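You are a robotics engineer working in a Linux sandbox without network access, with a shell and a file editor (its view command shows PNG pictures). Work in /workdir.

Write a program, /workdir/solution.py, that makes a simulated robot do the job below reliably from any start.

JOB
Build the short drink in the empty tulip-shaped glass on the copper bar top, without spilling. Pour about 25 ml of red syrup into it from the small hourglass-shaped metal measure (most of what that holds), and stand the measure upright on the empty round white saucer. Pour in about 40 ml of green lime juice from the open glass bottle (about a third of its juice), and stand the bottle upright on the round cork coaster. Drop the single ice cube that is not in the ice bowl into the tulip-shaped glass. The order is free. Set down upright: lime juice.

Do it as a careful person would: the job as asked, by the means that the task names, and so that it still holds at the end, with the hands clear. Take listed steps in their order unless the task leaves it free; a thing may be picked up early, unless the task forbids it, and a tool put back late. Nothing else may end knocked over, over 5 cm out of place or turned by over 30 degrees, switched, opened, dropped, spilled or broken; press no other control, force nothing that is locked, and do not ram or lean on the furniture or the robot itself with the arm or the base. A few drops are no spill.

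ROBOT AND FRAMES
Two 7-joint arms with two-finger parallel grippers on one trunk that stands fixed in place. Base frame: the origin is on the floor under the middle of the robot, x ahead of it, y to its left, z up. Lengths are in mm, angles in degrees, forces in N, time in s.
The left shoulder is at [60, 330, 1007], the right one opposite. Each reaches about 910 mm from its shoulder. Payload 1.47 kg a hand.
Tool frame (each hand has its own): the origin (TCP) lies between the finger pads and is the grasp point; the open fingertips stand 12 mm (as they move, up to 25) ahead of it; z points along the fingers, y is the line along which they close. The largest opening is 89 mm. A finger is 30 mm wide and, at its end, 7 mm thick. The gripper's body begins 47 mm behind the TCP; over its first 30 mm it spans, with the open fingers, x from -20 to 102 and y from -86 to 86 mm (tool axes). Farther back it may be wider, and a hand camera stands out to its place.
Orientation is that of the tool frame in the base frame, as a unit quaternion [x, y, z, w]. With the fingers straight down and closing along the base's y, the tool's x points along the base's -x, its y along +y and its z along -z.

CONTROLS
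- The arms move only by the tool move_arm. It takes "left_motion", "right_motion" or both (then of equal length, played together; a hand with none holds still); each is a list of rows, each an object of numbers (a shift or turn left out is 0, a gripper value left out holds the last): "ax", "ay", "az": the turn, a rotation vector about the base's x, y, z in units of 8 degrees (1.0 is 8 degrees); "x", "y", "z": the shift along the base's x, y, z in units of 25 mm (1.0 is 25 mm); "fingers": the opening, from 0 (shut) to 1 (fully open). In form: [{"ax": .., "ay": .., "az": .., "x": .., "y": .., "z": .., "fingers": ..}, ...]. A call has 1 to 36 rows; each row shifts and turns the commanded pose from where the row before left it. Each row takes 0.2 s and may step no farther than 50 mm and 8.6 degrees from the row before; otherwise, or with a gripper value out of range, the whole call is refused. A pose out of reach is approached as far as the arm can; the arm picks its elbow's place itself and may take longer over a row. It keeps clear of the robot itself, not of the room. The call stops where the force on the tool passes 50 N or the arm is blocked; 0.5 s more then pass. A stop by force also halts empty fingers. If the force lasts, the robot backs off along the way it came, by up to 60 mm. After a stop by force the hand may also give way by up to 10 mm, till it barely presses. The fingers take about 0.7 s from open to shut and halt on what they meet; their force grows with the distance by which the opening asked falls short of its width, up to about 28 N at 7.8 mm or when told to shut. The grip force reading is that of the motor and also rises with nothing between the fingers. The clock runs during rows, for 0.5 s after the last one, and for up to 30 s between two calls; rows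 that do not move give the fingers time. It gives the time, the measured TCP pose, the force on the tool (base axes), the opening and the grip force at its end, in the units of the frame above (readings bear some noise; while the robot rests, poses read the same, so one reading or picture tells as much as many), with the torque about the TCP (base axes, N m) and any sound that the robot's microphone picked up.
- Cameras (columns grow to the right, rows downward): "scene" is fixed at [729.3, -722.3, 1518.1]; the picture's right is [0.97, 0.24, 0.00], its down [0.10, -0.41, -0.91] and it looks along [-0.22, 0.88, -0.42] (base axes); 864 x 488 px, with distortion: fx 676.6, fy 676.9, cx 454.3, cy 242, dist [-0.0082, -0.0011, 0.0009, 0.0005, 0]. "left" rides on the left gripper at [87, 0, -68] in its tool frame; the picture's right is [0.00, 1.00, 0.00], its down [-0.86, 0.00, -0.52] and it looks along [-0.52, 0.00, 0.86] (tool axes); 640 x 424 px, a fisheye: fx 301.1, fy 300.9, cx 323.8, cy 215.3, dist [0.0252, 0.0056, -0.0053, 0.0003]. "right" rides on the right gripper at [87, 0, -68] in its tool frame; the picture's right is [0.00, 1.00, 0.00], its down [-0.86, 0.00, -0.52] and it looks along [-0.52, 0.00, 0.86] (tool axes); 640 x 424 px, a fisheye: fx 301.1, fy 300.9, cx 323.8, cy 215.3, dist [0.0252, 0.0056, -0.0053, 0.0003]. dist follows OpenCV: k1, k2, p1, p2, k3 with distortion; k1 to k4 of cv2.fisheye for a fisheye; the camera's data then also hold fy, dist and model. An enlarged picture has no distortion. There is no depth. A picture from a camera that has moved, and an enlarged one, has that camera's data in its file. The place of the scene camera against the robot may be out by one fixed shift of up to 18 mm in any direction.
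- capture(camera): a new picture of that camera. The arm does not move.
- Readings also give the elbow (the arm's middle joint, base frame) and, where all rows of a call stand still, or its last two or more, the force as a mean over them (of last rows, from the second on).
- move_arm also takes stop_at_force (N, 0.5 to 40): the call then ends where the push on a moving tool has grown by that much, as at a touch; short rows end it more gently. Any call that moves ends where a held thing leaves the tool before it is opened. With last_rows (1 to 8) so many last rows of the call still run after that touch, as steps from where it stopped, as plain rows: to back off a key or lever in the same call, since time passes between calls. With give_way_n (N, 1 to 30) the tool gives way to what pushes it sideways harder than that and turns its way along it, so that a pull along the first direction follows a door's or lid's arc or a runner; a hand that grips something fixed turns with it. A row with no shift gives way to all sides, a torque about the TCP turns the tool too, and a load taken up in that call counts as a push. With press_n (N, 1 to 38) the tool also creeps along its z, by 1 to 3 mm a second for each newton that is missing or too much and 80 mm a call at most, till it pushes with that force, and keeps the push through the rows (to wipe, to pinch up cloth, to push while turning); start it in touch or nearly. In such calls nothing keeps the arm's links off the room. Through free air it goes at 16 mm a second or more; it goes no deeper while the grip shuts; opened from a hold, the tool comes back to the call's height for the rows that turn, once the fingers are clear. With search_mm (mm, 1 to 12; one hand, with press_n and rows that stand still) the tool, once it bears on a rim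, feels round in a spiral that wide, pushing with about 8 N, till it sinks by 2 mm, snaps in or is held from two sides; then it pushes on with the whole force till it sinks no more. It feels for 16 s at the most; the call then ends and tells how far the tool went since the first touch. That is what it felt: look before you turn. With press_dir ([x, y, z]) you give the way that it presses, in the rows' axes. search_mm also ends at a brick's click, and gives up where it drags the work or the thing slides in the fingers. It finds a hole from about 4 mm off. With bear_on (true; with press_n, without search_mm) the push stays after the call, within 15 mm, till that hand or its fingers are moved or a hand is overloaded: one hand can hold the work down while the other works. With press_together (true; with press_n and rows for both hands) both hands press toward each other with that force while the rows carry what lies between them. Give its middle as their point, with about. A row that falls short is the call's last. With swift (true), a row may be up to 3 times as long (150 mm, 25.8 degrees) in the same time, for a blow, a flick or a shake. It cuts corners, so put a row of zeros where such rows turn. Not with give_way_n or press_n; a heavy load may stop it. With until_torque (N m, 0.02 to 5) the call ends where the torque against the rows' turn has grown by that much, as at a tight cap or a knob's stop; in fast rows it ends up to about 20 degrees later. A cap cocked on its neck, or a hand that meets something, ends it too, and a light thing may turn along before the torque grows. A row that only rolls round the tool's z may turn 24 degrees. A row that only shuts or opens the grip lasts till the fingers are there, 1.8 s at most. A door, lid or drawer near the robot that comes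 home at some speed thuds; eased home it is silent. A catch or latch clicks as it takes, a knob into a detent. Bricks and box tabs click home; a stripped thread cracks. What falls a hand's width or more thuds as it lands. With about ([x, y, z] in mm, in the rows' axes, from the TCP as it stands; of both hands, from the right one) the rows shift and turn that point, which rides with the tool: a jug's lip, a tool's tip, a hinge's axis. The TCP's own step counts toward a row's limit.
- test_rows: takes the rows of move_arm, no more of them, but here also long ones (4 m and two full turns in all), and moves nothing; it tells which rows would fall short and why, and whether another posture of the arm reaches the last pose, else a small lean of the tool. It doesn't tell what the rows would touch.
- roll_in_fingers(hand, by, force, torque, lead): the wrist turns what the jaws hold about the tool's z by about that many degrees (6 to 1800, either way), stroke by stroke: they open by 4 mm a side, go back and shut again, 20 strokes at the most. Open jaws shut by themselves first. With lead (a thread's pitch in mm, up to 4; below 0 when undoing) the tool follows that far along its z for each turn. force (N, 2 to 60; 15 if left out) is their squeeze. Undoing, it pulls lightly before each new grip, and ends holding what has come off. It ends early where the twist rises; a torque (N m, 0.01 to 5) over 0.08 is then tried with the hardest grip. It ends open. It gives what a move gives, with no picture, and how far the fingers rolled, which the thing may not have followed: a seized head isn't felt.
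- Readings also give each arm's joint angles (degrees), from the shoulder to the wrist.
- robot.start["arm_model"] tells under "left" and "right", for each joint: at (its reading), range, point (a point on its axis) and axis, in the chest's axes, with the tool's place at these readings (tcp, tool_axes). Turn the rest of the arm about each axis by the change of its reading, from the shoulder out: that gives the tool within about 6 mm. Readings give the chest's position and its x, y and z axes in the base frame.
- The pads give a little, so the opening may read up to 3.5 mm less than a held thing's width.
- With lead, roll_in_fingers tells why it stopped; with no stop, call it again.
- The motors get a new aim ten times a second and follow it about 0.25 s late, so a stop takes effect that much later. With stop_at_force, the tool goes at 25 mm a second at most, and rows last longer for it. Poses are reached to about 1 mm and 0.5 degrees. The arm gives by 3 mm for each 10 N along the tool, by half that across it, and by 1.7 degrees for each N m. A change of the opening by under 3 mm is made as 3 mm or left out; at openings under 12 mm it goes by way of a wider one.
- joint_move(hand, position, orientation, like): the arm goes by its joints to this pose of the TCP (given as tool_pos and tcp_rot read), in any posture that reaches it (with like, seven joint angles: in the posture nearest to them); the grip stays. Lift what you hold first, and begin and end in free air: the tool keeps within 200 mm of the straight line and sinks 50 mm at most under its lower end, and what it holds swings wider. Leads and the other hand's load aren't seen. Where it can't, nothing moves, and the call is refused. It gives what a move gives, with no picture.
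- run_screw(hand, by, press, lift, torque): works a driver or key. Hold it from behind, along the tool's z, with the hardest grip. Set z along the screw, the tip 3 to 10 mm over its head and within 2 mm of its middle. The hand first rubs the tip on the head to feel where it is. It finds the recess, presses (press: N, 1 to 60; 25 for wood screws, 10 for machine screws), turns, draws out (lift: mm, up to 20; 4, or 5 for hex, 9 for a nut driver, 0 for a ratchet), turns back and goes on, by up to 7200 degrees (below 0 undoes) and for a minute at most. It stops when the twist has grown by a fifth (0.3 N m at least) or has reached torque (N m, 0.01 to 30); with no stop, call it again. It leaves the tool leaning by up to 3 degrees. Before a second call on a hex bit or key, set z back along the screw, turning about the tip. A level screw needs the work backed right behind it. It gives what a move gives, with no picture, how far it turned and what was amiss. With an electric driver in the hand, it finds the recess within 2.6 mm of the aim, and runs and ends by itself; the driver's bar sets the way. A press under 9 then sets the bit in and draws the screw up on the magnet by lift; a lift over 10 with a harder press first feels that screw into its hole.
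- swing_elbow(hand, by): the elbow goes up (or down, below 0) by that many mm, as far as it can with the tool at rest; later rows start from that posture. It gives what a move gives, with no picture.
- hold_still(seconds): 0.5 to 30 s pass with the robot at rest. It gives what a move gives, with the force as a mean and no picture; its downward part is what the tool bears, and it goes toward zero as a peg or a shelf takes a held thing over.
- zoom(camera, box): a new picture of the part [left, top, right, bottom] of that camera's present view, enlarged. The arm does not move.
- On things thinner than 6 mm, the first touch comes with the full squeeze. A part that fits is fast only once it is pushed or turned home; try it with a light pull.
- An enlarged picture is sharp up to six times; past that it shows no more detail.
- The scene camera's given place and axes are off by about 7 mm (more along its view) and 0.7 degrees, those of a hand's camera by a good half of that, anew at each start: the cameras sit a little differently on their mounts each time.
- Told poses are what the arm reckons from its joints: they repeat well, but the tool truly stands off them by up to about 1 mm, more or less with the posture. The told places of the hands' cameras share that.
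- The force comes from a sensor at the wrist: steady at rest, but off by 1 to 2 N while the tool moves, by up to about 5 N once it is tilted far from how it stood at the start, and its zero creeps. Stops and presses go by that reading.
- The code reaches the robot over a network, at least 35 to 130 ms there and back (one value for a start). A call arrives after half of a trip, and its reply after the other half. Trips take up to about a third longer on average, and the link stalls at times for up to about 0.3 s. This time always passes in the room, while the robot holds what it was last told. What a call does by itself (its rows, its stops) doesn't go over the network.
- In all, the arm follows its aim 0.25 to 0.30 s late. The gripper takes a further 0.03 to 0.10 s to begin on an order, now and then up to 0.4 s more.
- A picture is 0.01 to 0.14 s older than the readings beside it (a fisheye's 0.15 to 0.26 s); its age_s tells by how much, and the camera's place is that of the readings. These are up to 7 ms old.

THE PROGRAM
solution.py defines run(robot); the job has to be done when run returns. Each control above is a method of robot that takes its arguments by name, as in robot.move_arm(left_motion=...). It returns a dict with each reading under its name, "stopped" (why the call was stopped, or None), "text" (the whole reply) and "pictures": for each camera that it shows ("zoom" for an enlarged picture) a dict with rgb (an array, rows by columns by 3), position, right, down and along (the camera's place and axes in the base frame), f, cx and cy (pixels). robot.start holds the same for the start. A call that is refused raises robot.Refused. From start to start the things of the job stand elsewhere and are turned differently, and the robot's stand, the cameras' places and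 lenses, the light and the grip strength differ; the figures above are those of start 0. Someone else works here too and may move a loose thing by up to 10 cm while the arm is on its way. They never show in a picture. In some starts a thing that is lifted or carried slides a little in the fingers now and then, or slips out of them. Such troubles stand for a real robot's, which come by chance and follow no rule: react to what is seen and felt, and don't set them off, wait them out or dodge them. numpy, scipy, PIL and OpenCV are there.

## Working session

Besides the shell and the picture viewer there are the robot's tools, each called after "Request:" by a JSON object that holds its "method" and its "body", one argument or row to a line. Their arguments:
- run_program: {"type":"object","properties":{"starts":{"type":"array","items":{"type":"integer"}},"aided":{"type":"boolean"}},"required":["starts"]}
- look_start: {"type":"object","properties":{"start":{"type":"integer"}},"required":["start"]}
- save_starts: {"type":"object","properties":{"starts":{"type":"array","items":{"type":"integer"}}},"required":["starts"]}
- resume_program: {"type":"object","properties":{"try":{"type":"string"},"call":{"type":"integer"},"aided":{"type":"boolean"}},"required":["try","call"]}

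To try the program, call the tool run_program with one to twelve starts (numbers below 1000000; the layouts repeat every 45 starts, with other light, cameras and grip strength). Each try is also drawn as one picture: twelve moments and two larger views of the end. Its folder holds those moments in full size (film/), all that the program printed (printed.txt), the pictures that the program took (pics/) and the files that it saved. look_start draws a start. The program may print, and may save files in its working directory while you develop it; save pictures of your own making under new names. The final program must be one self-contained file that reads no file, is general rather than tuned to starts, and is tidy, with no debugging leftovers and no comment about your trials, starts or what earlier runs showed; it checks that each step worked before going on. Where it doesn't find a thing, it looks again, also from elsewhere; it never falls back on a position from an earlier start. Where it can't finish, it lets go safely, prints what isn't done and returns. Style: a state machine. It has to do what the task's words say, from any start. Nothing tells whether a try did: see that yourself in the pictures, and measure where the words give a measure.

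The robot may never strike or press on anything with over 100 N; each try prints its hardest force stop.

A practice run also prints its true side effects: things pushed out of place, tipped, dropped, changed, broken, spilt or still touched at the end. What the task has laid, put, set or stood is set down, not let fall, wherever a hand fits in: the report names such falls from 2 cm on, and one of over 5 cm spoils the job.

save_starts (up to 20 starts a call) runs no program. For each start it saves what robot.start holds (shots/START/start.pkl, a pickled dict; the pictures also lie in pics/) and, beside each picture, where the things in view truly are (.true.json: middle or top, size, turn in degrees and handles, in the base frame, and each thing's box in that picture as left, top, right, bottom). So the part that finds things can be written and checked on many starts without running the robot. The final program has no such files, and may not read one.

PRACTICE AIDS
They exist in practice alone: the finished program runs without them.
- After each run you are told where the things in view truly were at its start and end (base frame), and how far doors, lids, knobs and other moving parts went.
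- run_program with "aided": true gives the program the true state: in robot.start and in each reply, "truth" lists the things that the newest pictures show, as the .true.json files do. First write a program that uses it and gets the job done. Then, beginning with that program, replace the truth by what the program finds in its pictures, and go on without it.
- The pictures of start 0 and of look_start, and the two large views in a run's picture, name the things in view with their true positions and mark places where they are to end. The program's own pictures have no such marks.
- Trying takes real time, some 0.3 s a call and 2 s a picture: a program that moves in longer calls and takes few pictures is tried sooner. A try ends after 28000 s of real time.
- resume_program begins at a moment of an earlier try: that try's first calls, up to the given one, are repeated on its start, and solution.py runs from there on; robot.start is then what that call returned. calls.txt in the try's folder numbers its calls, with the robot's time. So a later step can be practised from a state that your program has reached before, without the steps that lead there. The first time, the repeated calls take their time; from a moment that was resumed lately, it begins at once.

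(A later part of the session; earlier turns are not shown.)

```bash
cd /workdir; cat parts/e_rig.py parts/f_view.py
```

```text
# ---------------------------------------------------------------- moving the robot

PLUMB = np.radians(8.0)     # joint moves do not stop where the upper arm is more upright than this
CAMERA_AT = np.array([87.0, 0.0, -68.0])
CAMERA_DIP = 31.0       # the hand camera looks this much below the fingers
CAMERA_AXES = np.array([[0.0, 1.0, 0.0], [-0.857, 0.0, -0.515], [-0.515, 0.0, 0.857]])    # right, down, along


@dataclass(frozen=True)
class Pace:
    """Limits of a move; a degree of turn counts for `lever` mm."""
    speed: float
    acceleration: float
    lever: float


BRISK, STEADY = Pace(200.0, 600.0, 6.0), Pace(130.0, 150.0, 5.0)
CAREFUL, GENTLE, BRIMFUL = Pace(70.0, 250.0, 4.0), Pace(30.0, 40.0, 4.0), Pace(90.0, 50.0, 5.0)


def joint_route(arm, room, start, goal, opening, barred):
    """Postures that lead from start to goal by free, straight joint moves, wide of the barred ones."""
    ends = room.spare(arm, np.array([start, goal]), opening)
    least = min(ends.min() - 1.0, 0.0)

    def price(a, b, steps=24):
        a, b = np.broadcast_arrays(a, b)
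        postures = a[:, None] + np.linspace(0, 1, steps)[:, None] * (b - a)[:, None]
        spare = room.spare(arm, postures, opening)
        for q in barred:
            wide = 0.8 * min(np.linalg.norm(q - start), np.linalg.norm(q - goal), 0.7)
            spare[np.linalg.norm(postures - q, axis=-1) < wide] = -np.inf
        length = np.linalg.norm((b - a) * [1.5, 1.5, 1.0, 1.0, 0.5, 0.6, 0.3], axis=1)
        return np.where(spare.min(1) > least, length * (1 + 6.0 * np.exp(-np.maximum(spare, -50.0) / 15.0).mean(1)) + 0.1, np.inf)

    for spread in (0.3, 0.5, 0.8):
        share = arm.rng.choice([0.0, 0.25, 0.5, 0.75, 1.0], (500, 1))
        vias = start + share * (goal - start) + arm.rng.normal(0, spread, (500, 7)) * arm.rng.uniform(0.2, 1, (500, 1))
        vias = np.clip(vias, arm.low + 0.15, arm.high - 0.15)
        vias = np.r_[[start, goal], vias[(room.spare(arm, vias, opening) > 20.0) & (arm.cramp(vias) < 0.5)][:200]]
        out, home = price(start, vias), price(vias, goal)
        out[0] = home[1] = 0.0
        apart = np.linalg.norm(vias[:, None] - vias, axis=-1)
        first, last = np.unravel_index(np.argsort((out[:, None] + apart + home).ravel())[:300], apart.shape)
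        total = out[first] + np.where(first == last, 0.0, price(vias[first], vias[last])) + home[last]
        for i in np.argsort(total)[:10]:
            route = np.array([start, vias[first[i]], vias[last[i]], goal])
            if np.isfinite(total[i]) and np.isfinite(price(route[:-1], route[1:], 160)).all():
                return route
    return None


class Rig:
    """The robot with its latest readings, and moves that are smooth and checked."""

    ROW_TIME, MOST_ROWS = 0.2, 36
    JOINT_STEP = np.radians([30.0, 30.0, 30.0, 30.0, 40.0, 40.0, 60.0])

    def __init__(self, robot):
        self.robot, self.state, self.rng = robot, dict(robot.start), np.random.default_rng(0)
        chest = np.array(robot.start["chest position"])
        self.arms = {hand: Arm(robot.start["arm_model"][hand], chest, self.rng) for hand in HANDS}

    def call(self, control, **arguments):
        try:
            reply = getattr(self.robot, control)(**arguments)
        except self.robot.Refused as refusal:
            raise Trouble(f"{control} was refused: {refusal}")
        self.state.update(reply)
        return reply

    def pose(self, hand):
        return np.array(self.state[f"{hand}_tool_pos"]), Rotation.from_quat(self.state[f"{hand}_tcp_rot"]).as_matrix()

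    def joints(self, hand):
        return np.radians(self.state[f"{hand}_joint angles"])

    def opening(self, hand):
        return self.state[f"{hand}_grip_width"]

    def outline(self, hand):
        return self.arms[hand].outline(self.joints(hand))

    def balls(self, hand):
        """Balls (x, y, z, radius) that cover the arm and its hand as they are now."""
        (centres, radii, _, _), (place, rot) = self.arms[hand].body(self.joints(hand), self.opening(hand)), self.pose(hand)
        centres[len(Arm.LINKS):] = place + hand_balls(self.opening(hand))[0] @ rot.T
        return np.c_[centres, radii + 2.0]

    def wait(self, seconds):
        self.call("hold_still", seconds=seconds)

    def play(self, hand, places, rots, **options):
        """One row to each of these tool poses; tells why the call stopped, if it did."""
        place, rot = self.pose(hand)
        shifts = np.diff(np.r_[[place], places], axis=0) / 25.0
        turns = turn_between(np.r_[[rot], rots[:-1]], rots) / 8.0
        rows = [dict(zip(("x", "y", "z", "ax", "ay", "az"), row)) for row in np.c_[shifts, turns].tolist()]
        return self.call("move_arm", **{f"{hand}_motion": rows}, **options)["stopped"]

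    def glide(self, hand, places, rots, pace):
        """Moves through these tool poses, easing in at the start and out at the end."""
        place, rot = self.pose(hand)
        places, rots = np.r_[[place], places], np.r_[[rot], rots]
        shifts, turns = np.diff(places, axis=0), turn_between(rots[:-1], rots[1:])
        marks = np.r_[0, np.cumsum(np.sqrt((shifts ** 2 + (pace.lever * turns) ** 2).sum(1)) + 1e-6)]
        if marks[-1] < 2.0:
            return
        parts = int(marks[-1] * 1.5 / pace.speed / (self.ROW_TIME * self.MOST_ROWS)) + 1
        length = marks[-1] / parts
        seconds = max(1.5 * length / pace.speed, np.sqrt(6.0 * length / pace.acceleration))
        s = np.linspace(0, 1, int(np.clip(np.ceil(seconds / self.ROW_TIME), 1, self.MOST_ROWS)) + 1)[1:]
        for part in range(parts):
            at = np.interp((part + s * s * (3 - 2 * s)) * length, marks, np.arange(len(marks)))
            leg = np.minimum(at.astype(int), len(shifts) - 1)
            share = (at - leg)[:, None]
            path = places[leg] + share * shifts[leg], turn(share * turns[leg]) @ rots[leg]
            stopped = self.play(hand, *path)
            place, rot = self.pose(hand)
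            if stopped or np.linalg.norm(place - path[0][-1]) > 5.0 or np.linalg.norm(turn_between(rot, path[1][-1])) > 3.0:
                raise Trouble(f"the {hand} arm did not get through: {stopped or 'out of reach'}")

    def shift(self, hand, by, pace):
        place, rot = self.pose(hand)
        self.glide(hand, [place + by], [rot], pace)

    def lower(self, hand, place, rot):
        """Lowers the tool toward this pose, or a little past it, till what it holds bears on something."""
        for _ in range(12):
            start = self.pose(hand)[0][2] - place[2]
            heights = np.arange(start - 1.5, -8.0, -1.5)[:self.MOST_ROWS, None]
            if not len(heights):
                break
            touched = self.play(hand, place + heights * UP, np.tile(rot, (len(heights), 1, 1)), stop_at_force=3.0)
            end = self.pose(hand)[0][2] - place[2]
            if touched and min(end, start - end) < 3.0:     # an early touch counts once it is felt twice
                return
        raise Trouble("nothing bears the thing that is set down")

    def fingers(self, hand, *openings):
        """Takes the fingers through these openings, one to a row."""
        rows = [{"fingers": float(np.clip(opening / MAX_OPENING, 0, 1))} for opening in openings]
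        self.call("move_arm", **{f"{hand}_motion": rows})

    def travel(self, hand, goal, room):
        """Takes the empty hand to a posture, by short joint moves along a free route."""
        arm, barred = self.arms[hand], []
        if np.abs(goal - self.joints(hand)).max() < 0.01:
            return
        for _ in range(6):
            route = joint_route(arm, room, self.joints(hand), goal, self.opening(hand), barred)
            if route is None:
                break
            stops = []
            for a, b in zip(route, route[1:]):
                steps = int(np.ceil(np.abs((b - a) / self.JOINT_STEP).max()))
                between = np.linspace(a, b, steps + 1)[1:-1]
                stops += [*between[np.abs(between[:, 1]) > PLUMB], b][:steps]
            for q in stops:
                off = self.joint_step(hand, q)
                if off > 45.0 and not (np.isfinite(off) and q is stops[-1]):
                    barred.append((q + self.joints(hand)) / 2 if q is stops[-1] else q)
                    break
            else:
                return
        raise NoWay(f"no free way for the {hand} arm")

    def joint_step(self, hand, q):
        """One joint move; tells how far the arm ends from the posture that was asked for."""
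        arm = self.arms[hand]
        points, _, place, rot = arm.forward(q)
        try:
            stopped = self.call("joint_move", hand=hand, position=place.tolist(), like=np.degrees(q).tolist(),
                                orientation=Rotation.from_matrix(rot).as_quat().tolist())["stopped"]
        except Trouble:
            return np.inf
        if stopped:
            raise Trouble(f"the {hand} arm was stopped: {stopped}")
        reached = self.joints(hand)
        return max(np.linalg.norm(arm.forward(reached)[0] - points, axis=1).max(), 60.0 * np.abs(reached - q).max())


def camera_postures(arm, room, q, eyes, gaze_yaw, gaze_pitch, roll, cost):
    """Free postures, the best first, that put the hand's camera at one of these places and directions."""
    rot = turn(roll[:, None] * heading(gaze_yaw, gaze_pitch)) @ tool_axes(gaze_yaw, gaze_pitch - CAMERA_DIP)
    place = eyes - rot @ CAMERA_AT
    plans, planner = Batch(cost=cost, eye=eyes, opening=np.full(len(cost), MAX_OPENING)), Planner(arm, room)
    plans = Batch.join([planner.postures(plans, place, rot, room, near) for near in (None, q)])
    if len(plans):
        plans = plans.take((arm.cramp(plans["q"]) < 0.5) & (plans["q"][:, 5] > np.radians(20.0)))
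    if len(plans):
        play = np.minimum(plans["q"] - arm.low, arm.high - plans["q"]).min(1)
        spare = room.spare(arm, plans["q"], MAX_OPENING)
        plans["cost"] += np.linalg.norm(plans["q"] - q, axis=1) + np.exp((0.2 - play) / 0.15) + 3.0 * np.exp(-spare / 20.0)
    return plans.best(5)
# ---------------------------------------------------------------- pictures

GRAIN = 1.2                             # pixels to a mm, at the most, at which outlines are sought
CUBE_SHARE = 0.12                       # of the top of the drink that a floating cube covers at least
MENISCUS = 1.2                          # the drink stands this much higher at the wall of the glass


class View:
    """A picture with the place and lens of its camera, and the parts of it that the robot hides."""

    def __init__(self, picture, camera, balls):
        self.camera, self.rgb = camera, picture["rgb"]
        self.told = np.array(picture["position"]), np.array([picture[axis] for axis in ("right", "down", "along")])
        self.position, self.axes = self.told
        self.focal = np.array([picture["f"], picture.get("fy", picture["f"])])
        self.centre = np.array([picture["cx"], picture["cy"]])
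        self.fisheye = picture.get("model") == "fisheye"
        self.dist = np.array(picture.get("dist", np.zeros(5)), float)
        self.balls = balls

    @property
    def logs(self):
        return cv2.LUT(self.rgb, np.log(np.arange(12.0, 268.0, dtype=np.float32)))

    def mount(self, error):
        """Corrects the told pose by a turn (degrees) and a shift, both in the camera's own axes."""
        position, axes = self.told
        self.position, self.axes = position + error[3:] @ axes, turn(error[:3]).T @ axes
        return self

    def project(self, points):
        local = (points - self.position) @ self.axes.T
        off = np.maximum(np.hypot(local[..., 0], local[..., 1]), 1e-9)
        if self.fisheye:
            angle = np.minimum(np.arctan2(off, local[..., 2]), 1.5)
            reach = angle * np.polyval(np.r_[self.dist[3::-1], 1.0], angle * angle)
        else:
            slope = np.minimum(off / np.maximum(local[..., 2], 1e-9), 2.0)
            reach = slope * np.polyval(np.r_[self.dist[1::-1], 1.0], slope * slope)
        return local[..., :2] * (reach / off)[..., None] * self.focal + self.centre

    def rays(self, pixels):
        """Directions of pixels in the camera's own axes."""
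        flat = (pixels - self.centre) / self.focal
        angle = reach = np.maximum(np.linalg.norm(flat, axis=-1, keepdims=True), 1e-9)
        for _ in range(5 * self.fisheye):
            angle = reach / np.polyval(np.r_[self.dist[3::-1], 1.0], angle * angle)
        angle = angle if self.fisheye else np.arctan(reach)
        return np.concatenate([flat * np.sin(angle) / reach, np.cos(angle)], -1)

    def on_plane(self, rays, height=0.0):
        rays = rays @ self.axes
        return self.position + rays * (TABLE + height - self.position[2]) / rays[..., 2:]

    @cached_property
    def clear(self):
        """1 where the picture shows the room, 0 where one of the balls or the edge of the lens hides it."""
        (rows, columns), balls = self.rgb.shape[:2], self.balls
        rays = self.rays(np.stack(np.meshgrid(np.arange(0.5, columns, 2), np.arange(0.5, rows, 2)), -1))
        local = (balls[:, :3] - self.position) @ self.axes.T
        away = np.linalg.norm(local, axis=1)
        outside = away > balls[:, 3] + 5.0
        limits = np.sqrt(1 - (balls[outside, 3] / away[outside]) ** 2)
        clear = (rays @ unit(local[outside]).T < limits).all(-1) & (rays[..., 2] > np.cos(np.radians(58.0)))
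        if self.camera in HANDS:
            clear &= rays[..., 1] < 0.6 * rays[..., 2]      # the body of the gripper
        return cv2.resize(clear.astype(np.uint8), (columns, rows))

    def shows(self, points):
        return self.sample(self.clear, points) > 0

    def sample(self, image, points):
        """Values of an image of this view at points in the room; 0 outside of it."""
        pixels = self.project(points).astype(np.float32)
        return cv2.remap(image, pixels.reshape(len(pixels), -1, 2), None, cv2.INTER_LINEAR).reshape(
            points.shape[:-1] + image.shape[2:])


def blur(image, sigma):
    return cv2.GaussianBlur(image, (0, 0), sigma)


def edge_field(logs):
    """Edges as vectors at twice the angle of their normal, nearly 1 long where they stand out."""
    logs = blur(logs, 0.6)
    across, along = cv2.Sobel(logs, -1, 0, 1, scale=0.125), cv2.Sobel(logs, -1, 1, 0, scale=0.125)
    parts = across ** 2 - along ** 2, 2 * across * along, across ** 2 + along ** 2
    tensor = blur(np.stack([part.mean(-1) for part in parts], -1), 0.8)
    return tensor[..., :2] / (tensor[..., 2] + 0.7 * blur(tensor[..., 2], 3.5) + 0.016 ** 2)[..., None]


def plane_grid(low, high, cell):
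    """Points on the bar top; x grows with the row and y with the column."""
    return on_table(np.stack(np.meshgrid(*(np.arange(a, b, cell) for a, b in zip(low, high)), indexing="ij"), -1))


def mount_errors(views):
    """How each hand camera sits off its told pose, from the pattern of the bar top seen from many places."""
    cell, half, reach = 1.5, 16, 10
    grid = plane_grid((TABLE_FRONT, -650.0), (1050.0, 650.0), cell)
    margin = half + reach
    rows, columns = np.mgrid[margin:grid.shape[0] - margin:20, margin:grid.shape[1] - margin:20].reshape(2, -1)
    errors, sizes = np.zeros((2, 6)), np.array([0.4, 0.4, 0.4, 4.0, 4.0, 4.0])
    for _ in range(2):
        patterns, merits, sightings = [], [], []
        for view in views:
            view.mount(errors[HANDS.index(view.camera)])
            grey = view.sample(view.logs.mean(-1), grid)
            pattern = blur(grey, 1.0) - blur(grey, 4.0)
            patterns.append(pattern / np.sqrt(blur(pattern ** 2, 5.0) + 1e-5))
            whole = ndimage.minimum_filter(view.shows(grid) & (np.abs(pattern) < 0.12), 2 * half + 1)
            merits.append(whole[rows, columns] * unit(view.position - grid[rows, columns])[:, 2])
        for row, column, merit in zip(rows, columns, np.transpose(merits)):
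            first, *others = np.argsort(-merit)[:max((merit > 0.55).sum(), 1)]
            patch = patterns[first][row - half:row + half + 1, column - half:column + half + 1]
            for other in others:
                window = patterns[other][row - margin:row + margin + 1, column - margin:column + margin + 1]
                match, shift = peak(cv2.matchTemplate(window, patch, cv2.TM_CCOEFF_NORMED))
                if match > 0.55:
                    spot = grid[row, column]
                    sightings += [(first, spot), (other, spot + np.r_[cell * (shift - reach), 0.0])]
        if len(sightings) < 60:
            raise Trouble("the bar top shows too little pattern")
        index, spots = (np.array(part) for part in zip(*sightings))
        rays = {i: (spots[index == i] - view.position) @ view.axes.T for i, view in enumerate(views)}

        def misfit(x):
            for i, view in enumerate(views):
                spots[index == i] = view.mount(x.reshape(2, 6)[HANDS.index(view.camera)]).on_plane(rays[i])
            return np.r_[(spots[::2] - spots[1::2])[:, :2].ravel(), (x.reshape(2, 6) / sizes).ravel()]

        for scale in (3.0, 0.7):
            fit = optimize.least_squares(misfit, errors.ravel(), loss="cauchy", f_scale=scale)
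            errors = fit.x.reshape(2, 6)
    return dict(zip(HANDS, errors))


def peak(scores):
    """The highest score and its place, to a fraction of a cell."""
    index = np.array(np.unravel_index(np.argmax(scores), scores.shape))
    top, place = scores[tuple(index)], index.astype(float)
    for axis, step in enumerate(np.eye(scores.ndim, dtype=int)):
        if 0 < index[axis] < scores.shape[axis] - 1:
            before, after = scores[tuple(index - step)], scores[tuple(index + step)]
            place[axis] += (after - before) / (4 * top - 2 * before - 2 * after + 1e-9)
    return float(top), place


def outline_match(view, name, feet, rots):
    """How well a picture shows the lines of a thing in each of these nearby poses, and what share of them is in sight."""
    foot, rot = feet[len(feet) // 2], rots[len(rots) // 2]
    points, directions = SHAPES[name].lines((view.position - foot) @ rot)
    spots = foot + points @ rot.T
    run = view.project(spots + 0.1 * directions @ rot.T) - view.project(spots)
    twice = 2 * np.arctan2(-run[:, 1], run[:, 0])
    shrink = min(1.0, GRAIN * np.linalg.norm(spots.mean(0) - view.position) / view.focal[0])
    edges = cv2.resize(edge_field(cv2.resize(view.logs, None, fx=shrink, fy=shrink, interpolation=cv2.INTER_AREA)),
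                       view.clear.shape[::-1])
    seen = view.shows(spots[None])[0]
    if not seen.any():
        return np.zeros(len(feet)), 0.0
    found = view.sample(edges, feet[:, None] + points[seen] @ np.swapaxes(rots, 1, 2))
    return (found[..., 0] * np.cos(twice[seen]) + found[..., 1] * np.sin(twice[seen])).mean(1), seen.mean()


def fit_pose(views, name, pose_of, spans):
    """The parameters, within these (reach, step) spans, of the pose that the pictures show best, and its match."""
    axes = [step * np.arange(-round(reach / step), round(reach / step) + 1) for reach, step in spans]
    grid = np.stack(np.meshgrid(*axes, indexing="ij"), -1)
    matches, shares = zip(*(outline_match(view, name, *pose_of(grid.reshape(-1, len(spans)))) for view in views))
    match, index = peak((np.dot(shares, matches) / max(sum(shares), 0.3)).reshape(grid.shape[:-1]))
    return grid.reshape(-1, len(spans))[0] + index * [step for _, step in spans], match


def fit_standing(views, name, foot, yaw=0.0, reach=9.0, yaw_reach=12.0):
    """The foot and the turn of a thing that stands near this place, and how well the pictures show it there."""
    def pose_of(x):
        return foot + x * [1.0, 1.0, 0.0], turn((yaw + x[:, 2:]) * UP)

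    x, match = fit_pose(views, name, pose_of, [(reach, 1.0), (reach, 1.0), (yaw_reach * (name == "cube"), 3.0)])
    return foot + x * [1.0, 1.0, 0.0], yaw + x[2], match


def confirm(view, name, foot, yaw=0.0, slack=8.0):
    """The foot and the turn of a thing as the picture shows it; Trouble if it is off the line of sight to this place."""
    fitted, yaw, match = fit_standing([view], name, foot, yaw, reach=18.0, yaw_reach=18.0)
    if match < 0.16 or np.linalg.norm(np.cross(fitted - foot, unit(foot - view.position))) > slack:
        raise Trouble(f"the {name} is not seen where it was")
    return fitted, yaw


def fit_sunk(view, name, foot):
    """How far a vessel that is held upright hangs under this place of its foot; 0 unless the picture shows it."""
    middle, aside = 15.0, np.cross(UP, heading(bearing(foot - view.position)))

    def pose_of(x):
        return foot - (middle + x[:, :1]) * UP + x[:, 1:] * aside, np.tile(np.eye(3), (len(x), 1, 1))

    x, match = fit_pose([view], name, pose_of, [(24.0, 1.5), (6.0, 1.5)])
    return middle + x[0] if match > 0.2 else 0.0


class Gauge:
    """Reads the level of the drink off the far wall of the glass, in pictures that are all taken from one place."""

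    HEIGHTS = np.arange(8.0, 56.0, 0.1)
    DEPTH = np.array([1.0, -3.0, 1.0])      # weights of log colours: the drink is redder and darker than the copper

    def __init__(self, view, glass, level):
        """Starts from a picture with the drink at about this level."""
        shape, heights = SHAPES["glass"], self.HEIGHTS[:, None, None]
        arc = heading(bearing(glass - view.position) + np.linspace(-60.0, 60.0, 61))
        self.glass, self.wall = glass, glass + heights * UP + shape.bore_at(np.maximum(heights, 17.0)) * arc
        rays = view.position - self.wall
        at_rim = np.linalg.norm((self.wall - glass + rays * (shape.height - heights) / rays[..., 2:])[..., :2], axis=-1)
        self.in_sight = (at_rim < shape.rim - 2.0) | (at_rim > shape.rim + 12.0)     # not behind the near part of the rim
        self.first = self.colours(view)
        depth = self.first @ self.DEPTH
        self.start = self.level = level and self.edge(depth, level + MENISCUS, 3.0) - MENISCUS
        under, over = depth[np.searchsorted(self.HEIGHTS, self.level + MENISCUS + np.array([-2.5, 2.5]))]
        if level and np.percentile(under - over, 40) < 0.2:
            raise Trouble("the level of the drink is not in sight")

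    def colours(self, view):
        return view.sample(blur(view.logs, 1.2), self.wall)

    def edge(self, values, near, reach):
        """The height, near this one, at which values on the wall fall most steeply."""
        slopes = np.maximum(ndimage.gaussian_filter1d(values, 5.0, axis=0, order=1), -0.06)
        return self.HEIGHTS[np.argmin(np.where(np.abs(self.HEIGHTS - near) < reach, (slopes * self.in_sight).sum(1), np.inf))]

    def poured(self, view):
        """How much has been poured in since the first picture, from the top of the band that has changed in colour."""
        confirm(view, "glass", self.glass)
        change = self.colours(view) - self.first
        change -= np.median(change[-100:][self.in_sight[-100:]], 0)     # the camera sets its exposure anew
        change = np.maximum(np.abs(change).max(-1), np.abs(change @ self.DEPTH) / 2.0)
        votes = (np.minimum(change / 0.1 - 1, 1) * self.in_sight).mean(1) * (self.HEIGHTS > self.level + MENISCUS)
        if np.cumsum(votes).max() > 3.0:
            self.level = max(self.edge(change, self.HEIGHTS[np.argmax(np.cumsum(votes))], 1.5) - MENISCUS, self.level)
        return SHAPES["glass"].volume_at(self.level) - SHAPES["glass"].volume_at(self.start)


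def drink_top(view, glass, level):
    """The log colours of the top of the drink."""
    radii = 24.0 * np.sqrt(np.linspace(0, 1, 12))[:, None, None]
    return view.sample(blur(view.logs, 1.0), glass + level * UP + radii * heading(np.arange(0, 360, 10.0))).reshape(-1, 3)


def cube_share(top):
    """How much of the top of the drink is pale, as it is where an ice cube floats."""
    return np.mean(top[:, 1] > np.percentile(top[:, 1], 20) + 0.5)
```

```bash
cd /workdir; cat parts/g_survey.py parts/h_scout.py
```

```text
# ---------------------------------------------------------------- what stands on the bar top

COPPER, WHITE, CORK, LIME = (0.0, 0.0, 0.0), (-0.33, -0.35, 0.36), (-0.15, -0.05, 0.25), (-0.22, -0.02, -0.06)


@dataclass(frozen=True)
class Look:
    """How a thing is known from above. Tints are log(red/green), log(green/blue) and half the log brightness."""
    ring: tuple         # height and radius of its plainest rim
    tints: tuple        # (height, radius, tint against the bar top) of circles on or round it
    least: float        # score from which it counts as found


LOOKS = {
    "coaster": Look((6, 50), ((6, 35, CORK),), 0.3),
    "saucer": Look((20, 74.5), ((12, 55, WHITE),), 0.35),
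    "glass": Look((110, 34), ((105, 20, COPPER),), 0.19),
    "measure": Look((88, 21.5), (), 0.24),
    "bottle": Look((169, 24), ((169, 14, COPPER), (14, 18, LIME)), 0.17),
    "cube": Look((25, 14), ((22, 7, WHITE), (0, 34, COPPER)), 0.15),
}


class Sweep:
    """Lays the edges of many views on level planes; they add up only at the height where they truly are."""

    CELL, LOW, SHAPE = 2.0, np.array([280.0, -780.0]), (400, 790)
    HEIGHTS = np.arange(0.0, 270.0, 4.0)
    FULL = np.float32(500)      # layers are kept as whole numbers, of which this one stands for 1
    MARGIN = 1.12               # on the height of the clutter

    def __init__(self, views):
        middle = plane_grid((450.0, -500.0), (900.0, 500.0), 10.0)
        self.copper = {hand: np.median(np.concatenate([view.sample(view.logs, middle)[view.shows(middle)]
                                                       for view in views if view.camera == hand]), 0) for hand in HANDS}
        self.views, self.layers, self.corners = views, [], []
        for view in views:
            grid = plane_grid(view.position[:2] - 680.0, view.position[:2] + 680.0, self.CELL)
            clear = ndimage.minimum_filter(view.shows(grid), 4)
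            left, top, width, height = cv2.boundingRect(clear.astype(np.uint8))
            grid, clear = (part[top:top + height + 1, left:left + width + 1] for part in (grid, clear))
            green = (view.sample(blur(view.logs, 1.0), grid) - self.copper[view.camera]) @ [-0.5, 1.0, -0.5] > 0.3
            layer = np.dstack([edge_field(view.sample(view.logs, grid)), clear, ndimage.maximum_filter(green, 3)])
            self.layers.append(np.round(layer * clear[..., None] * self.FULL).astype(np.int16))
            self.corners.append(grid[0, 0, :2].copy())

    def _mapping(self, i, height):
        eye = self.views[i].position
        scale = (eye[2] - TABLE) / (eye[2] - TABLE - height)
        offset = (eye[:2] + (self.LOW - eye[:2]) * scale - self.corners[i]) / self.CELL
        return np.array([[scale, 0.0, offset[1]], [0.0, scale, offset[0]]])

    def _laid(self, layer, i, height):
        return cv2.warpAffine(layer, self._mapping(i, height), self.SHAPE[::-1], flags=cv2.INTER_LINEAR | cv2.WARP_INVERSE_MAP)

    def total(self, height):
        """The sum of the edges on this plane, how many views show each spot, and how many show it green."""
        total = sum(self._laid(layer, i, height) for i, layer in enumerate(self.layers)) / self.FULL
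        return total[..., :2], total[..., 2], total[..., 3]

    def rings(self, height, radius):
        """How clearly a level ring of this size shows round each spot."""
        edges, count, _ = self.total(height)
        reach = int(radius / self.CELL) + 4
        x, y = np.mgrid[-reach:reach + 1, -reach:reach + 1] * self.CELL
        band, twice = np.exp(-((np.hypot(x, y) - radius) / 2.0) ** 2), 2 * np.arctan2(y, x)
        return sum(cv2.filter2D(edges[..., i] / (count + 2.0), -1, band * wave(twice) / band.sum())
                   for i, wave in enumerate((np.cos, np.sin)))

    def tint(self, points):
        """The usual tint that the steeper views show at these points."""
        logs = [view.sample(view.logs, points[None])[0][view.shows(points[None])[0] & (unit(view.position - points)[:, 2] > 0.6)]
                - self.copper[view.camera] for view in self.views]
        logs = np.concatenate(logs) @ np.array([[1, -1, 0], [0, 1, -1], [1 / 6, 1 / 6, 1 / 6]]).T
        return np.median(logs, 0) if len(logs) else np.full(3, np.inf)

    def find(self, name, stands=(), last=None):
        """The foot and the turn of a thing that stands on the bar top or on one of these stands; None if it is not seen.

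        Where the thing was last, its outline is enough to know it by.
        """
        look, best = LOOKS[name], (LOOKS[name].least, None)
        for base in (0.0, STAND_HEIGHT)[:1 + bool(stands)]:
            rings = self.rings(look.ring[0] + base, look.ring[1])
            for _ in range(5):
                clarity, index = peak(rings)
                cv2.circle(rings, (int(index[1]), int(index[0])), 15, 0.0, -1)
                foot = on_table(self.LOW + index * self.CELL, base)
                top = foot + look.ring[0] * UP
                views = [view for view in self.views if view.shows(np.array([[foot, top]])).all()]
                if not views or any(np.linalg.norm(foot - stand) < 35.0 for stand in stands) != (base > 0):
                    continue
                views.sort(key=lambda view: np.linalg.norm(view.position - top))
                fitted, yaw, match = fit_standing(views[:6], name, foot, reach=4.0, yaw_reach=45.0)
                amiss = sum(np.sum((self.tint(foot + z * UP + r * heading(np.arange(0, 360, 20.0))) - tint) ** 2)
                            for z, r, tint in look.tints)
                stayed = last is not None and np.linalg.norm(foot - last) < 10.0
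                score = (clarity + match) / 2 * (1.0 if stayed else np.exp(-amiss / 0.45 ** 2))
                if score > best[0]:
                    best = score, ((foot + fitted) / 2, yaw)
        return best[1]

    def cube_in(self, glass, level):
        """Whether an ice cube shows on the drink in most of the steeper views; the rim can look like one in a few."""
        top = glass + level * UP
        shares = [cube_share(drink_top(view, glass, level)) for view in self.views
                  if view.shows(top[None, None]).all() and unit(view.position - top)[2] > 0.6]
        return bool(shares) and np.percentile(shares, 25) > CUBE_SHARE

    def clutter(self, things):
        """The height of all but these things, on the grid of the room; what no view shows counts as tall."""
        solid = self.agreement()
        front = np.argmax(np.median(solid[0, :130, 190:-190], 1)) + 6       # the near edge of the bar top
        solid = solid > 0.8 * self.FULL
        for height, plane in zip(self.HEIGHTS, solid):      # leaves have few clear edges, but their colour tells
            _, count, green = self.total(height * self.MARGIN)
            plane |= green > np.maximum(0.7 * count, 2.5)
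        solid[self.HEIGHTS < 14.0] = solid[:, :front] = False
        level, row, column = np.nonzero(solid)
        points = on_table(self.LOW + np.c_[row, column] * self.CELL, self.HEIGHTS[level])
        solid[solid] = np.all([SHAPES[name].distance(foot, points) > 12.0 for name, foot in things.items()], 0)
        clusters = ndimage.label(ndimage.maximum_filter(solid, (3, 4, 4)))[0][solid]
        solid[solid] = np.bincount(clusters)[clusters] >= 60
        tops = np.zeros(self.SHAPE, np.float32)
        for level, height in enumerate(self.HEIGHTS):
            rims = cv2.morphologyEx(solid[level:].any(0).astype(np.uint8), cv2.MORPH_CLOSE, np.ones((9, 9)))
            for rim in cv2.findContours(rims, cv2.RETR_EXTERNAL, cv2.CHAIN_APPROX_SIMPLE)[0]:
                one_thing = cv2.minEnclosingCircle(rim)[1] * self.CELL < 65.0
                cv2.fillPoly(tops, [cv2.convexHull(rim) if one_thing else rim], height * self.MARGIN)
        tops[front:][self.total(16.0)[1][front:] < 2] = TALLEST
        rows, columns = (np.round((axis - low) / self.CELL).astype(int) for axis, low in zip(Room.GRID, self.LOW))
        heights = cv2.dilate(tops, np.ones((2, 2)))[np.ix_(rows.clip(0, self.SHAPE[0] - 1), columns.clip(0, self.SHAPE[1] - 1))]
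        return np.minimum(heights, TALLEST)

    def agreement(self):
        """For each height, how well the views agree on edges; each edge counts only where it fits best."""
        strengths, rivals = np.empty((len(self.HEIGHTS), *self.SHAPE), np.int16), []
        for height, strength in zip(self.HEIGHTS, strengths):
            edges, count, _ = self.total(height)
            strength[:] = self.FULL * np.hypot(edges[..., 0], edges[..., 1]) / np.sqrt(count + 2.0)
        for i, layer in enumerate(self.layers):
            rivals.append(np.zeros(layer.shape[:2], np.int16))
            for height, strength in zip(self.HEIGHTS, strengths):
                np.maximum(rivals[i], cv2.warpAffine(strength, self._mapping(i, height), layer.shape[1::-1]), out=rivals[i])
        for height, strength in zip(self.HEIGHTS, strengths):
            total = np.zeros((*self.SHAPE, 4), np.float32)
            for i, (layer, rival) in enumerate(zip(self.layers, rivals)):
                laid = self._laid(layer, i, height)
                laid[strength <= np.float32(0.85) * self._laid(rival, i, height), :2] = 0
                total += laid
            strength[:] = np.hypot(total[..., 0], total[..., 1]) / np.sqrt(total[..., 2] / self.FULL + 2.0)
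        return strengths
# ---------------------------------------------------------------- looking about

def hidden_share(eyes, targets, room, balls):
    """For each eye, the share of the targets that the things in the room or these balls hide from it."""
    rays, offsets = unit(eyes[:, None] - targets), balls[:, :3] - targets[:, None]
    ahead = np.maximum(np.einsum("eti,tbi->etb", rays, offsets), 0)
    by_balls = (offsets ** 2).sum(-1) - ahead ** 2 < (balls[:, 3] + 6.0) ** 2
    by_things = room.distance(targets[:, None] + np.arange(15.0, 450.0, 12.0)[:, None] * rays[:, :, None]) < 7.0
    return (by_balls.any(-1) | by_things.any(-1)).mean(1)


class Scout:
    """Takes the hand cameras about, high over the bar top, and takes their pictures."""

    # Where the camera surveys the bar top from, and where it rests: x, y on the hand's own side, z, and its pitch.
    EYES = ((340, 530, 1420, 88), (345, 290, 1420, 88), (310, 70, 1370, 72), (450, 170, 1370, 78),
            (600, 60, 1370, 84), (740, 160, 1370, 90), (590, 280, 1370, 84), (730, 400, 1370, 90),
            (610, 520, 1370, 84), (460, 380, 1370, 80), (440, 620, 1370, 80))
    REST = (500, 660, 1480)

    def __init__(self, rig):
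        self.rig, self.errors, self.rests = rig, {}, {}
        heights = np.outer(Room.GRID[0] > TABLE_FRONT, np.full(len(Room.GRID[1]), TALLEST))
        self.sky = Room(Room.field_of(heights), {})     # what is free whatever stands on the bar top

    def view(self, hand, picture):
        balls = np.concatenate([self.rig.balls(side) for side in HANDS])
        return View(picture, hand, balls).mount(self.errors.get(hand, np.zeros(6)))

    def capture(self, hand):
        self.rig.wait(0.5)      # pictures are older than the readings, so the arm has to be at rest
        return self.view(hand, self.rig.call("capture", camera=hand)["pictures"][hand])

    def close_up(self, hand, point, reach):
        """An enlarged picture of what lies within reach of a point."""
        lens, (place, rot) = self.rig.robot.start["pictures"][hand], self.rig.pose(hand)
        local = CAMERA_AXES @ ((point - place) @ rot - CAMERA_AT)
        middle = lens["f"] * np.arccos(unit(local)[2]) * unit(local[:2]) + [lens["cx"], lens["cy"]]
        half = lens["f"] * reach / np.linalg.norm(local)
        box = np.clip(np.r_[middle - half, middle + half], 0, np.tile(lens["rgb"].shape[1::-1], 2))
        return self.view(hand, self.rig.call("zoom", camera=hand, box=box.tolist())["pictures"]["zoom"])

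    def aim(self, hand, eye, yaw, pitch, scatter=1.0):
        """Takes the camera to about this place and direction; tells whether it got there."""
        rig, room = self.rig, replace(self.sky, other=self.rig.outline(OTHER[hand]))
        off = rig.rng.normal(0, 1, (300, 6)) * rig.rng.uniform(0, 1, (300, 1))
        eye = eye + rig.rng.normal(0, 30.0 * (scatter - 1), 3) * [1, 1, 0]
        plans = camera_postures(rig.arms[hand], room, rig.joints(hand), eye + off[:, :3] * [25, 25, 15], yaw + off[:, 3] * 20,
                                pitch + off[:, 4] * 6, off[:, 5] * 8, 0.3 * (off ** 2).sum(1))
        return self.take_first(hand, plans, room)

    def take_first(self, hand, plans, room):
        """Takes the arm to the first of these postures that has a way to it; tells whether one had."""
        for i in range(min(len(plans), 3)):
            try:
                self.rig.travel(hand, plans["q"][i], room)
                return True
            except NoWay:
                continue
        return False

    def survey(self, scatter):
        """Pictures of the whole bar top, from places that scatter so much; both hands end at rest."""
        sides = {"left": np.array([1.0, 1.0, 1.0]), "right": np.array([1.0, -1.0, 1.0])}
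        inmost_last = sorted(HANDS, key=lambda hand: -(self.rig.pose(hand)[0] * sides[hand])[1])
        views = [self.capture(hand) for hand in HANDS]
        for hands, eyes in ((inmost_last, self.EYES[:1]), (HANDS, self.EYES[1:])):
            for hand in hands:
                for *eye, pitch in eyes:
                    eye = sides[hand] * eye
                    if self.aim(hand, eye, 0.6 * bearing(eye - self.rig.arms[hand].shoulder), pitch, scatter):
                        views.append(self.capture(hand))
                if len(eyes) > 1:
                    self.aim(hand, sides[hand] * self.REST, 35.0 * sides[hand][1], 65.0)
                    views.append(self.capture(hand))
                    self.rests[hand] = self.rig.joints(hand)
        self.errors = self.errors or mount_errors(views)
        return [view.mount(self.errors[view.camera]) for view in views]

    def rest(self, hand, room):
        if hand in self.rests:
            self.rig.travel(hand, self.rests[hand], room)

    def watch(self, hand, targets, room, balls, outlines):
        """Takes the camera to where neither the room nor these balls hide the targets.

        The arm stays clear of these outlines of the other one, the first of which is how that stands now.
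        The view is kept flat, as from higher up the rim of the glass would cover the level of the drink.
        """
        rig, count = self.rig, 1200
        yaw, pitch, away = (rig.rng.uniform(*span, count) for span in ((-150, 150), (24, 44), (400, 850)))
        eyes = targets.mean(0) - away[:, None] * heading(yaw, pitch)
        cost = away / 150.0 + np.maximum(pitch - 35.0, 0) / 3.0 + 25.0 * hidden_share(eyes, targets, room, balls)
        off = rig.rng.uniform(-1, 1, (3, count))
        plans = camera_postures(rig.arms[hand], replace(self.sky, other=outlines + [0, 0, 0, 25.0]), rig.joints(hand), eyes,
                                yaw + 22.0 * off[0], pitch + 8.0 + 12.0 * off[1], 10.0 * off[2], cost)
        if not self.take_first(hand, plans, replace(self.sky, other=outlines[0])):
            raise Trouble(f"the {hand} hand finds no place to watch from")
        rig.wait(1.0)
```

```bash
cd /workdir; cat parts/i_job.py
```

```text
# ---------------------------------------------------------------- one hold of a thing

class Hold:
    """Carries out one move: takes the thing up, carries it, tips it and lets it go, with the other hand watching."""

    def __init__(self, rig, scout, room, move):
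        self.rig, self.scout, self.room = rig, scout, room
        self.name, self.pours, self.spot, self.hand, self.plan = move.name, move.pours, move.spot, move.hand, move.plan
        self.hint, self.watcher, self.origin = move.plan, OTHER[move.hand], room.things[move.name]
        self.width = None       # between the fingers, while the thing is off its support
        self.retreat = None     # the opening and the place that get the hand clear, while it is round a standing thing
        self.trail = []         # the places of its foot, and the headings of the hand, that it has been carried through

    def planner(self, effort=0.3):
        room = replace(self.room, other=self.rig.outline(self.watcher))
        return Planner(self.rig.arms[self.hand], room, effort, self.hint)

    def present(self):
        """The plan, to be continued from where the arm is now."""
        place, rot = self.rig.pose(self.hand)
        return Batch(self.plan, q=self.rig.joints(self.hand)[None], cost=np.zeros(1),
                     at=place + self.plan["foot"] @ rot.T, yaw=bearing(rot[None, :, 1]) + 90.0)

    def replan(self, pours, spot):
        """Plans the rest of the move anew; tells whether there is a way."""
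        for effort in (0.3, 1.5):
            planner, plans = self.planner(effort), self.present()
            plans = planner.set_downs(planner.pours(plans, self.name) if pours else plans, self.name, spot)
            if len(plans):
                self.plan = self.hint = plans.best()
                return True
        return False

    def reach(self):
        """Takes the open hand near the thing and makes sure that it is there."""
        plan, opening = self.plan, self.plan["opening"][0]
        self.rig.fingers(self.hand, opening, opening)
        self.rig.travel(self.hand, plan["ready_q"][0], self.planner().room)
        foot, yaw = confirm(self.scout.capture(self.hand), self.name, self.origin, self.room.cube_yaw, 6.0)
        self.origin = self.room.things[self.name] = (self.origin + foot) / 2
        plan["grasp_yaw"] = plan["grasp_yaw"] + yaw - self.room.cube_yaw
        self.plan = self.planner().approaches(plan, self.name, self.rig.joints(self.hand))
        if not len(self.plan):
            raise NoWay(f"no free way in to the {self.name}")

    def grasp(self):
        place, rot = upright_pose(self.plan, self.origin, self.plan["grasp_yaw"])
        ready, opening, width = place + self.plan["way_in"], self.plan["opening"][0], self.plan["width"][0]
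        self.retreat = opening, ready
        self.rig.glide(self.hand, ready, rot, CAREFUL)
        self.rig.glide(self.hand, place, rot, CAREFUL)
        self.rig.fingers(self.hand, *np.arange(min(width + 9.0, opening), width - 9.0, -3.2), 0.0, 0.0)
        if abs(self.rig.opening(self.hand) - width) > 5.0:
            raise Trouble(f"the fingers did not close on the {self.name}")
        self.width, self.retreat = self.rig.opening(self.hand), None
        self.trail.append((self.origin + HOVER * UP, self.plan["grasp_yaw"]))
        self.glide(place + HOVER * UP, rot, self.pace())

    def pace(self):
        return BRIMFUL if self.name == "measure" else STEADY

    def glide(self, places, rots, pace):
        self.rig.glide(self.hand, places, rots, pace)
        if abs(self.rig.opening(self.hand) - self.width) > 5.0:
            raise Trouble(f"the {self.name} slipped in the fingers")

    def carry(self, step):
        """Carries the thing along a planned way, coming to rest at each corner."""
        places, rots = (np.concatenate(part) for part in zip(*carry_keys(self.plan, step)))
        for leg in (slice(1, 2), slice(2, 4), slice(4, 5)):
            self.glide(places[leg], rots[leg], self.pace())
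            self.trail += zip(self.plan[step + "_feet"][0, leg], self.plan[step + "_yaws"].T[leg])

    def watch(self, name, heights, path=None, halt=0.0):
        """Has the other hand look at a thing at these heights; gives the thing's foot as that hand's camera has it.

        It keeps out of this arm's coming path, and sees past the arm both now and at a halt so far along that path.
        """
        arm, foot, postures = self.rig.arms[self.hand], self.room.things[name], self.rig.joints(self.hand)[None]
        if path:
            postures = np.r_[postures, arm.follow(postures, path[0][None], path[1][None])[0][0]]
        centres, radii, tcp, tool = arm.body(postures, self.rig.opening(self.hand))
        load = tcp[:, None] + held_points(self.plan, self.name)[0] @ np.swapaxes(tool, 1, 2)
        halts = [0, round(halt * (len(postures) - 1))]
        balls = np.r_[as_balls(centres[halts], radii), as_balls(load[halts], 8.0)]
        outlines = np.concatenate([arm.outline(postures), as_balls(load.mean(1), 100.0)[:, None]], 1)[::4]
        targets = foot + np.concatenate([SHAPES[name].ring(height) for height in heights])
        self.scout.watch(self.watcher, targets, self.room.without(name, self.name), balls, outlines)
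        return confirm(self.close_up(name), name, foot, slack=10.0)[0]

    def close_up(self, name):
        shape = SHAPES[name]
        return self.scout.close_up(self.watcher, self.room.things[name] + shape.height / 2 * UP, 40.0 + shape.radius)

    def rest_watcher(self):
        load = np.r_[self.rig.pose(self.hand)[0] + 30.0 * UP, 110.0]
        self.scout.rest(self.watcher, replace(self.scout.sky, other=np.r_[self.rig.outline(self.hand), [load]]))

    def check_sag(self):
        """Has the watching camera make sure that the vessel has not sunk in the fingers."""
        place, rot = self.rig.pose(self.hand)
        foot = place + rot @ self.plan["foot"][0]
        view = self.scout.close_up(self.watcher, foot + SHAPES[self.name].height / 2 * UP, 130.0)
        sunk = fit_sunk(view, self.name, foot)
        if sunk > 8.0:
            self.plan["foot"] = self.plan["foot"] - sunk * UP @ rot
            raise Trouble(f"the {self.name} has sunk in the fingers")

    def tipped(self, tilts):
        places, rots = pour_poses(self.plan, self.name, self.room.things["glass"], tilts)
        return places[0], rots[0]

    def tip(self, start, end, pace):
        self.glide(*self.tipped(np.linspace(start, end, 13)[1:]), pace)

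    def set_down(self):
        """Lowers the thing till it bears, and lets go."""
        place, rot = upright_pose(self.plan, self.plan["stand_at"], self.plan["stand_yaw"])
        self.rig.lower(self.hand, place[0], rot[0])
        self.let_go()

    def let_go(self):
        self.room.things[self.name] = self.plan["stand_at"][0]
        self.width, self.retreat = None, (self.plan["release"][0], self.rig.pose(self.hand)[0] + self.plan["way_out"])
        self.back_off()

    def back_off(self):
        (opening, place), width = self.retreat, self.rig.opening(self.hand)
        self.rig.fingers(self.hand, *np.minimum([width + 3.0, width + 7.0, opening, opening], opening))
        self.retreat = None
        self.rig.glide(self.hand, place, self.rig.pose(self.hand)[1][None], CAREFUL)

    def put_back(self):
        """Takes the thing back the way that it came, higher if the fingers tell that it has sunk, and stands it down."""
        shape, width = SHAPES[self.name], self.rig.opening(self.hand)
        held_at = -self.plan["foot"][0] @ tool_axes(0.0, self.plan["pitch"][0])[2]
        heights = np.arange(held_at, shape.height)
        sunk = heights[np.argmin(np.abs(2 * shape.radius_at(heights) - width))] - held_at if abs(width - self.width) > 3.0 else 0.0
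        self.width = width
        self.rig.shift(self.hand, sunk * UP, self.pace())
        while self.trail:
            foot, yaw = self.trail[-1]
            self.glide(*upright_pose(self.plan, foot + sunk * UP, yaw), self.pace())
            self.trail.pop()
        self.plan.update(stand_at=self.origin[None], stand_yaw=self.plan["grasp_yaw"], release=self.plan["opening"],
                         way_out=self.plan["way_in"])
        self.set_down()

    def abandon(self):
        """Ends the move after a setback, with the hand empty and clear."""
        if self.width is not None:
            self.rig.wait(1.0)
            if self.rig.opening(self.hand) > 12.0:
                self.rest_watcher()
                self.put_back()
            else:
                place = self.rig.pose(self.hand)[0]
                self.room.things[self.name] = on_table(self.present()["at"][0, :2])
                self.width, self.retreat = None, (self.plan["opening"][0], place + self.plan["way_in"])
        if self.retreat is not None:
            self.back_off()


# ---------------------------------------------------------------- the job

class State(Enum):
    SURVEY = auto()
    PLAN = auto()
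    TAKE = auto()
    BRING = auto()
    POUR = auto()
    DELIVER = auto()
    STAND = auto()
    DROP = auto()
    RECOVER = auto()
    GIVE_UP = auto()
    DONE = auto()


class Job:
    """The state machine: each state is the method of that name, which gives the next state or raises Trouble."""

    MOST_SETBACKS = 7
    LEAST_FLOW = 7.5    # ml that a further degree of tilt gives at the least, once the juice runs

    def __init__(self, robot):
        self.rig = Rig(robot)
        self.scout = Scout(self.rig)
        self.room, self.moves, self.hold = None, [], None
        self.to_pour = {name: pour.amount for name, pour in POURS.items()}
        self.to_stand = set(TASKS)
        self.level = 0.0        # of the drink, as it was last seen

    def run(self):
        state, setbacks = State.SURVEY, 0
        while state is not State.DONE:
            try:
                state = getattr(self, state.name.lower())()
            except Trouble as trouble:
                print(f"Setback in state {state.name}: {trouble}.")
                setbacks += 4 if state in (State.SURVEY, State.PLAN) else 1
                state = State.RECOVER if setbacks < self.MOST_SETBACKS else State.GIVE_UP

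    def survey(self):
        """Finds the things and the clutter, from other places again while something is missing."""
        last, found = self.room.things if self.room else {}, {}
        for scatter in (1.0, 2.0, 2.0):
            sweep = Sweep(self.scout.survey(scatter))
            for name in (name for name in LOOKS if not found.get(name)):
                let_go_in_glass = name == "cube" and name in last and np.hypot(*(last[name] - last["glass"])[:2]) < 40.0
                if let_go_in_glass and found["glass"] and sweep.cube_in(found["glass"][0], self.level):
                    self.to_stand.discard(name)
                if name != "cube" or name in self.to_stand:
                    stands = [found[stand][0] for stand in ("coaster", "saucer") if name in POURS and found[stand]]
                    found[name] = sweep.find(name, stands, last.get(name))
                else:
                    found.pop(name, None)
            if all(found.values()):
                break
        else:
            raise Trouble("not found: " + ", ".join(name for name in found if not found[name]))
        things = {name: foot for name, (foot, _) in found.items()}
        self.room = Room(Room.field_of(sweep.clutter(things)), things, found.get("cube", (None, 0.0))[1])
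        for name in POURS:
            stands = name not in self.to_pour and np.hypot(*(things[name] - things[TASKS[name].stand])[:2]) < 15.0
            self.to_stand = self.to_stand - {name} if stands else self.to_stand | {name}
        return State.PLAN if self.to_stand else State.DONE

    def plan(self):
        """Seeks the moves that do the rest of the job, harder and with less margin while it finds none."""
        resting = {hand: self.rig.outline(hand) for hand in HANDS}
        for effort in (1.0, 2.0, 2.5):
            self.moves = plan_moves(self.rig.arms, self.room, resting, self.to_pour, self.to_stand, effort)
            if self.moves:
                return State.TAKE
            self.room = self.room.eased(4.0)
        raise NoWay("no way was found to do the job")

    def take(self):
        self.hold = Hold(self.rig, self.scout, self.room.eased(3.0), self.moves.pop(0))
        self.hold.reach()
        self.hold.grasp()
        return State.BRING if self.hold.pours else State.DELIVER

    def bring(self):
        """Brings the vessel to the glass, in a posture from which it can be tipped."""
        hold = self.hold
        for _ in range(3):
            if not hold.replan(True, hold.spot):
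                break
            hold.carry("pour")
            if len(hold.planner().tips(hold.present(), hold.name)):
                return State.POUR
        raise NoWay(f"no way to pour from the {hold.name}")

    def pour(self):
        """Pours while the other hand's camera gauges the drink."""
        hold, pour = self.hold, POURS[self.hold.name]
        path = hold.tipped(np.linspace(0, pour.most_tilt, 13)[1:])
        glass = hold.watch("glass", (38.0, 60.0), path, pour.pause_tilt / pour.most_tilt)
        if TASKS[hold.name].sag:
            hold.check_sag()
        (self.pour_syrup if hold.name == "measure" else self.pour_juice)(glass)
        if self.to_pour[hold.name] > pour.slack:
            raise Trouble(f"the {hold.name} gave about {self.to_pour[hold.name]:.0f} ml too little")
        del self.to_pour[hold.name]
        hold.rest_watcher()
        return State.DELIVER

    def gauged(self, gauge):
        poured = gauge.poured(self.hold.close_up("glass"))
        self.level = gauge.level
        return poured

    def pour_syrup(self, glass):
        """Tips the measure at a stroke, as syrup would creep down its side."""
        hold, shape, pour, due = self.hold, SHAPES["measure"], POURS["measure"], self.to_pour["measure"]
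        gauge = Gauge(hold.close_up("glass"), glass, self.level)
        keeps = shape.holds(0.0) - (pour.amount - due)
        for _ in range(3):
            if self.to_pour["measure"] <= pour.slack:
                break
            keeps -= self.to_pour["measure"]
            tilt = min(shape.tilt_for(keeps) + 2.0, pour.most_tilt)
            try:
                self.rig.play(hold.hand, *hold.tipped(tilt * np.array([0.13, 0.42, 0.74, 1.0])), swift=True)
                self.rig.wait(1.5)
            finally:
                hold.tip(tilt, 0.0, BRISK)
            self.rig.wait(1.0)
            self.to_pour["measure"] = due - self.gauged(gauge)
            if self.level == 0:
                raise Trouble("the syrup does not show in the glass")

    def pour_juice(self, glass):
        """Tips the bottle in short pours, each a little farther, and gauges the drink at rest between them."""
        hold, pour, due, poured, tilt = self.hold, POURS["bottle"], self.to_pour["bottle"], 0.0, 83.0
        try:
            hold.tip(0.0, pour.pause_tilt, STEADY)
            gauge = Gauge(hold.close_up("glass"), glass, self.level)
            while due - poured > pour.slack and tilt < pour.most_tilt:
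                step = min(np.clip((due - poured) / 15.0, 0.5, 1.4), pour.most_tilt - tilt)
                tilt += step
                try:
                    hold.tip(pour.pause_tilt, tilt, GENTLE)
                    self.rig.wait(2.5)
                finally:
                    hold.tip(tilt, pour.pause_tilt, CAREFUL)
                poured = max(self.gauged(gauge), poured + self.LEAST_FLOW * step * (poured > 5.0))
                self.to_pour["bottle"] = due - poured
        finally:
            hold.tip(pour.pause_tilt, 0.0, BRISK)

    def deliver(self):
        """Carries the thing to over its stand, or a spot."""
        if not self.hold.replan(False, self.hold.spot):
            raise NoWay(f"no way on with the {self.hold.name}")
        self.hold.carry("stand")
        return State.DROP if self.hold.name == "cube" and self.hold.spot is None else State.STAND

    def stand(self):
        hold, stand = self.hold, TASKS[self.hold.name].stand
        if hold.spot is None:
            hold.watch(stand, (SHAPES[stand].height,))
            hold.rest_watcher()
        hold.set_down()
        foot, yaw = confirm(self.scout.capture(hold.hand), hold.name, self.room.things[hold.name], hold.plan["stand_yaw"][0], 14.0)
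        if hold.name == "cube":
            self.room = replace(self.room, cube_yaw=yaw)
        return self.finish()

    def drop(self):
        hold = self.hold
        place, rot = upright_pose(hold.plan, hold.plan["stand_at"], hold.plan["stand_yaw"])
        places, rots = pose_path([(place, rot), (place + hold.plan["way_out"], rot)], [4])
        glass = hold.watch("glass", (38.0,), (places[0], rots[0]), 1.0)
        before = drink_top(hold.close_up("glass"), glass, self.level)
        hold.glide(place, rot, CAREFUL)
        hold.let_go()
        self.rig.wait(1.0)
        change = np.abs(drink_top(hold.close_up("glass"), glass, self.level) - before).max(1)
        if np.mean(change > 0.2) < CUBE_SHARE:
            raise Trouble("the cube does not show in the glass")
        del self.room.things["cube"]
        hold.rest_watcher()
        return self.finish()

    def finish(self):
        """Ends a move that has worked."""
        if self.hold.spot is None:
            self.to_stand.remove(self.hold.name)
        self.hold = None
        self.rest()
        return State.TAKE if self.moves else State.DONE

    def rest(self):
        for hand in HANDS:
            self.scout.rest(hand, replace(self.room or self.scout.sky, other=self.rig.outline(OTHER[hand])))

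    def recover(self):
        if self.hold:
            self.hold.abandon()
            self.hold = None
        self.rest()
        return State.SURVEY

    def give_up(self):
        with suppress(Trouble):
            self.recover()
        left = [f"pouring from the {name}" for name in self.to_pour]
        left += [f"getting the {name} to the {TASKS[name].stand}" for name in TASKS if name in self.to_stand]
        print("Not done: " + (", ".join(left) or "checking the result") + ".")
        return State.DONE


def run(robot):
    Job(robot).run()
```

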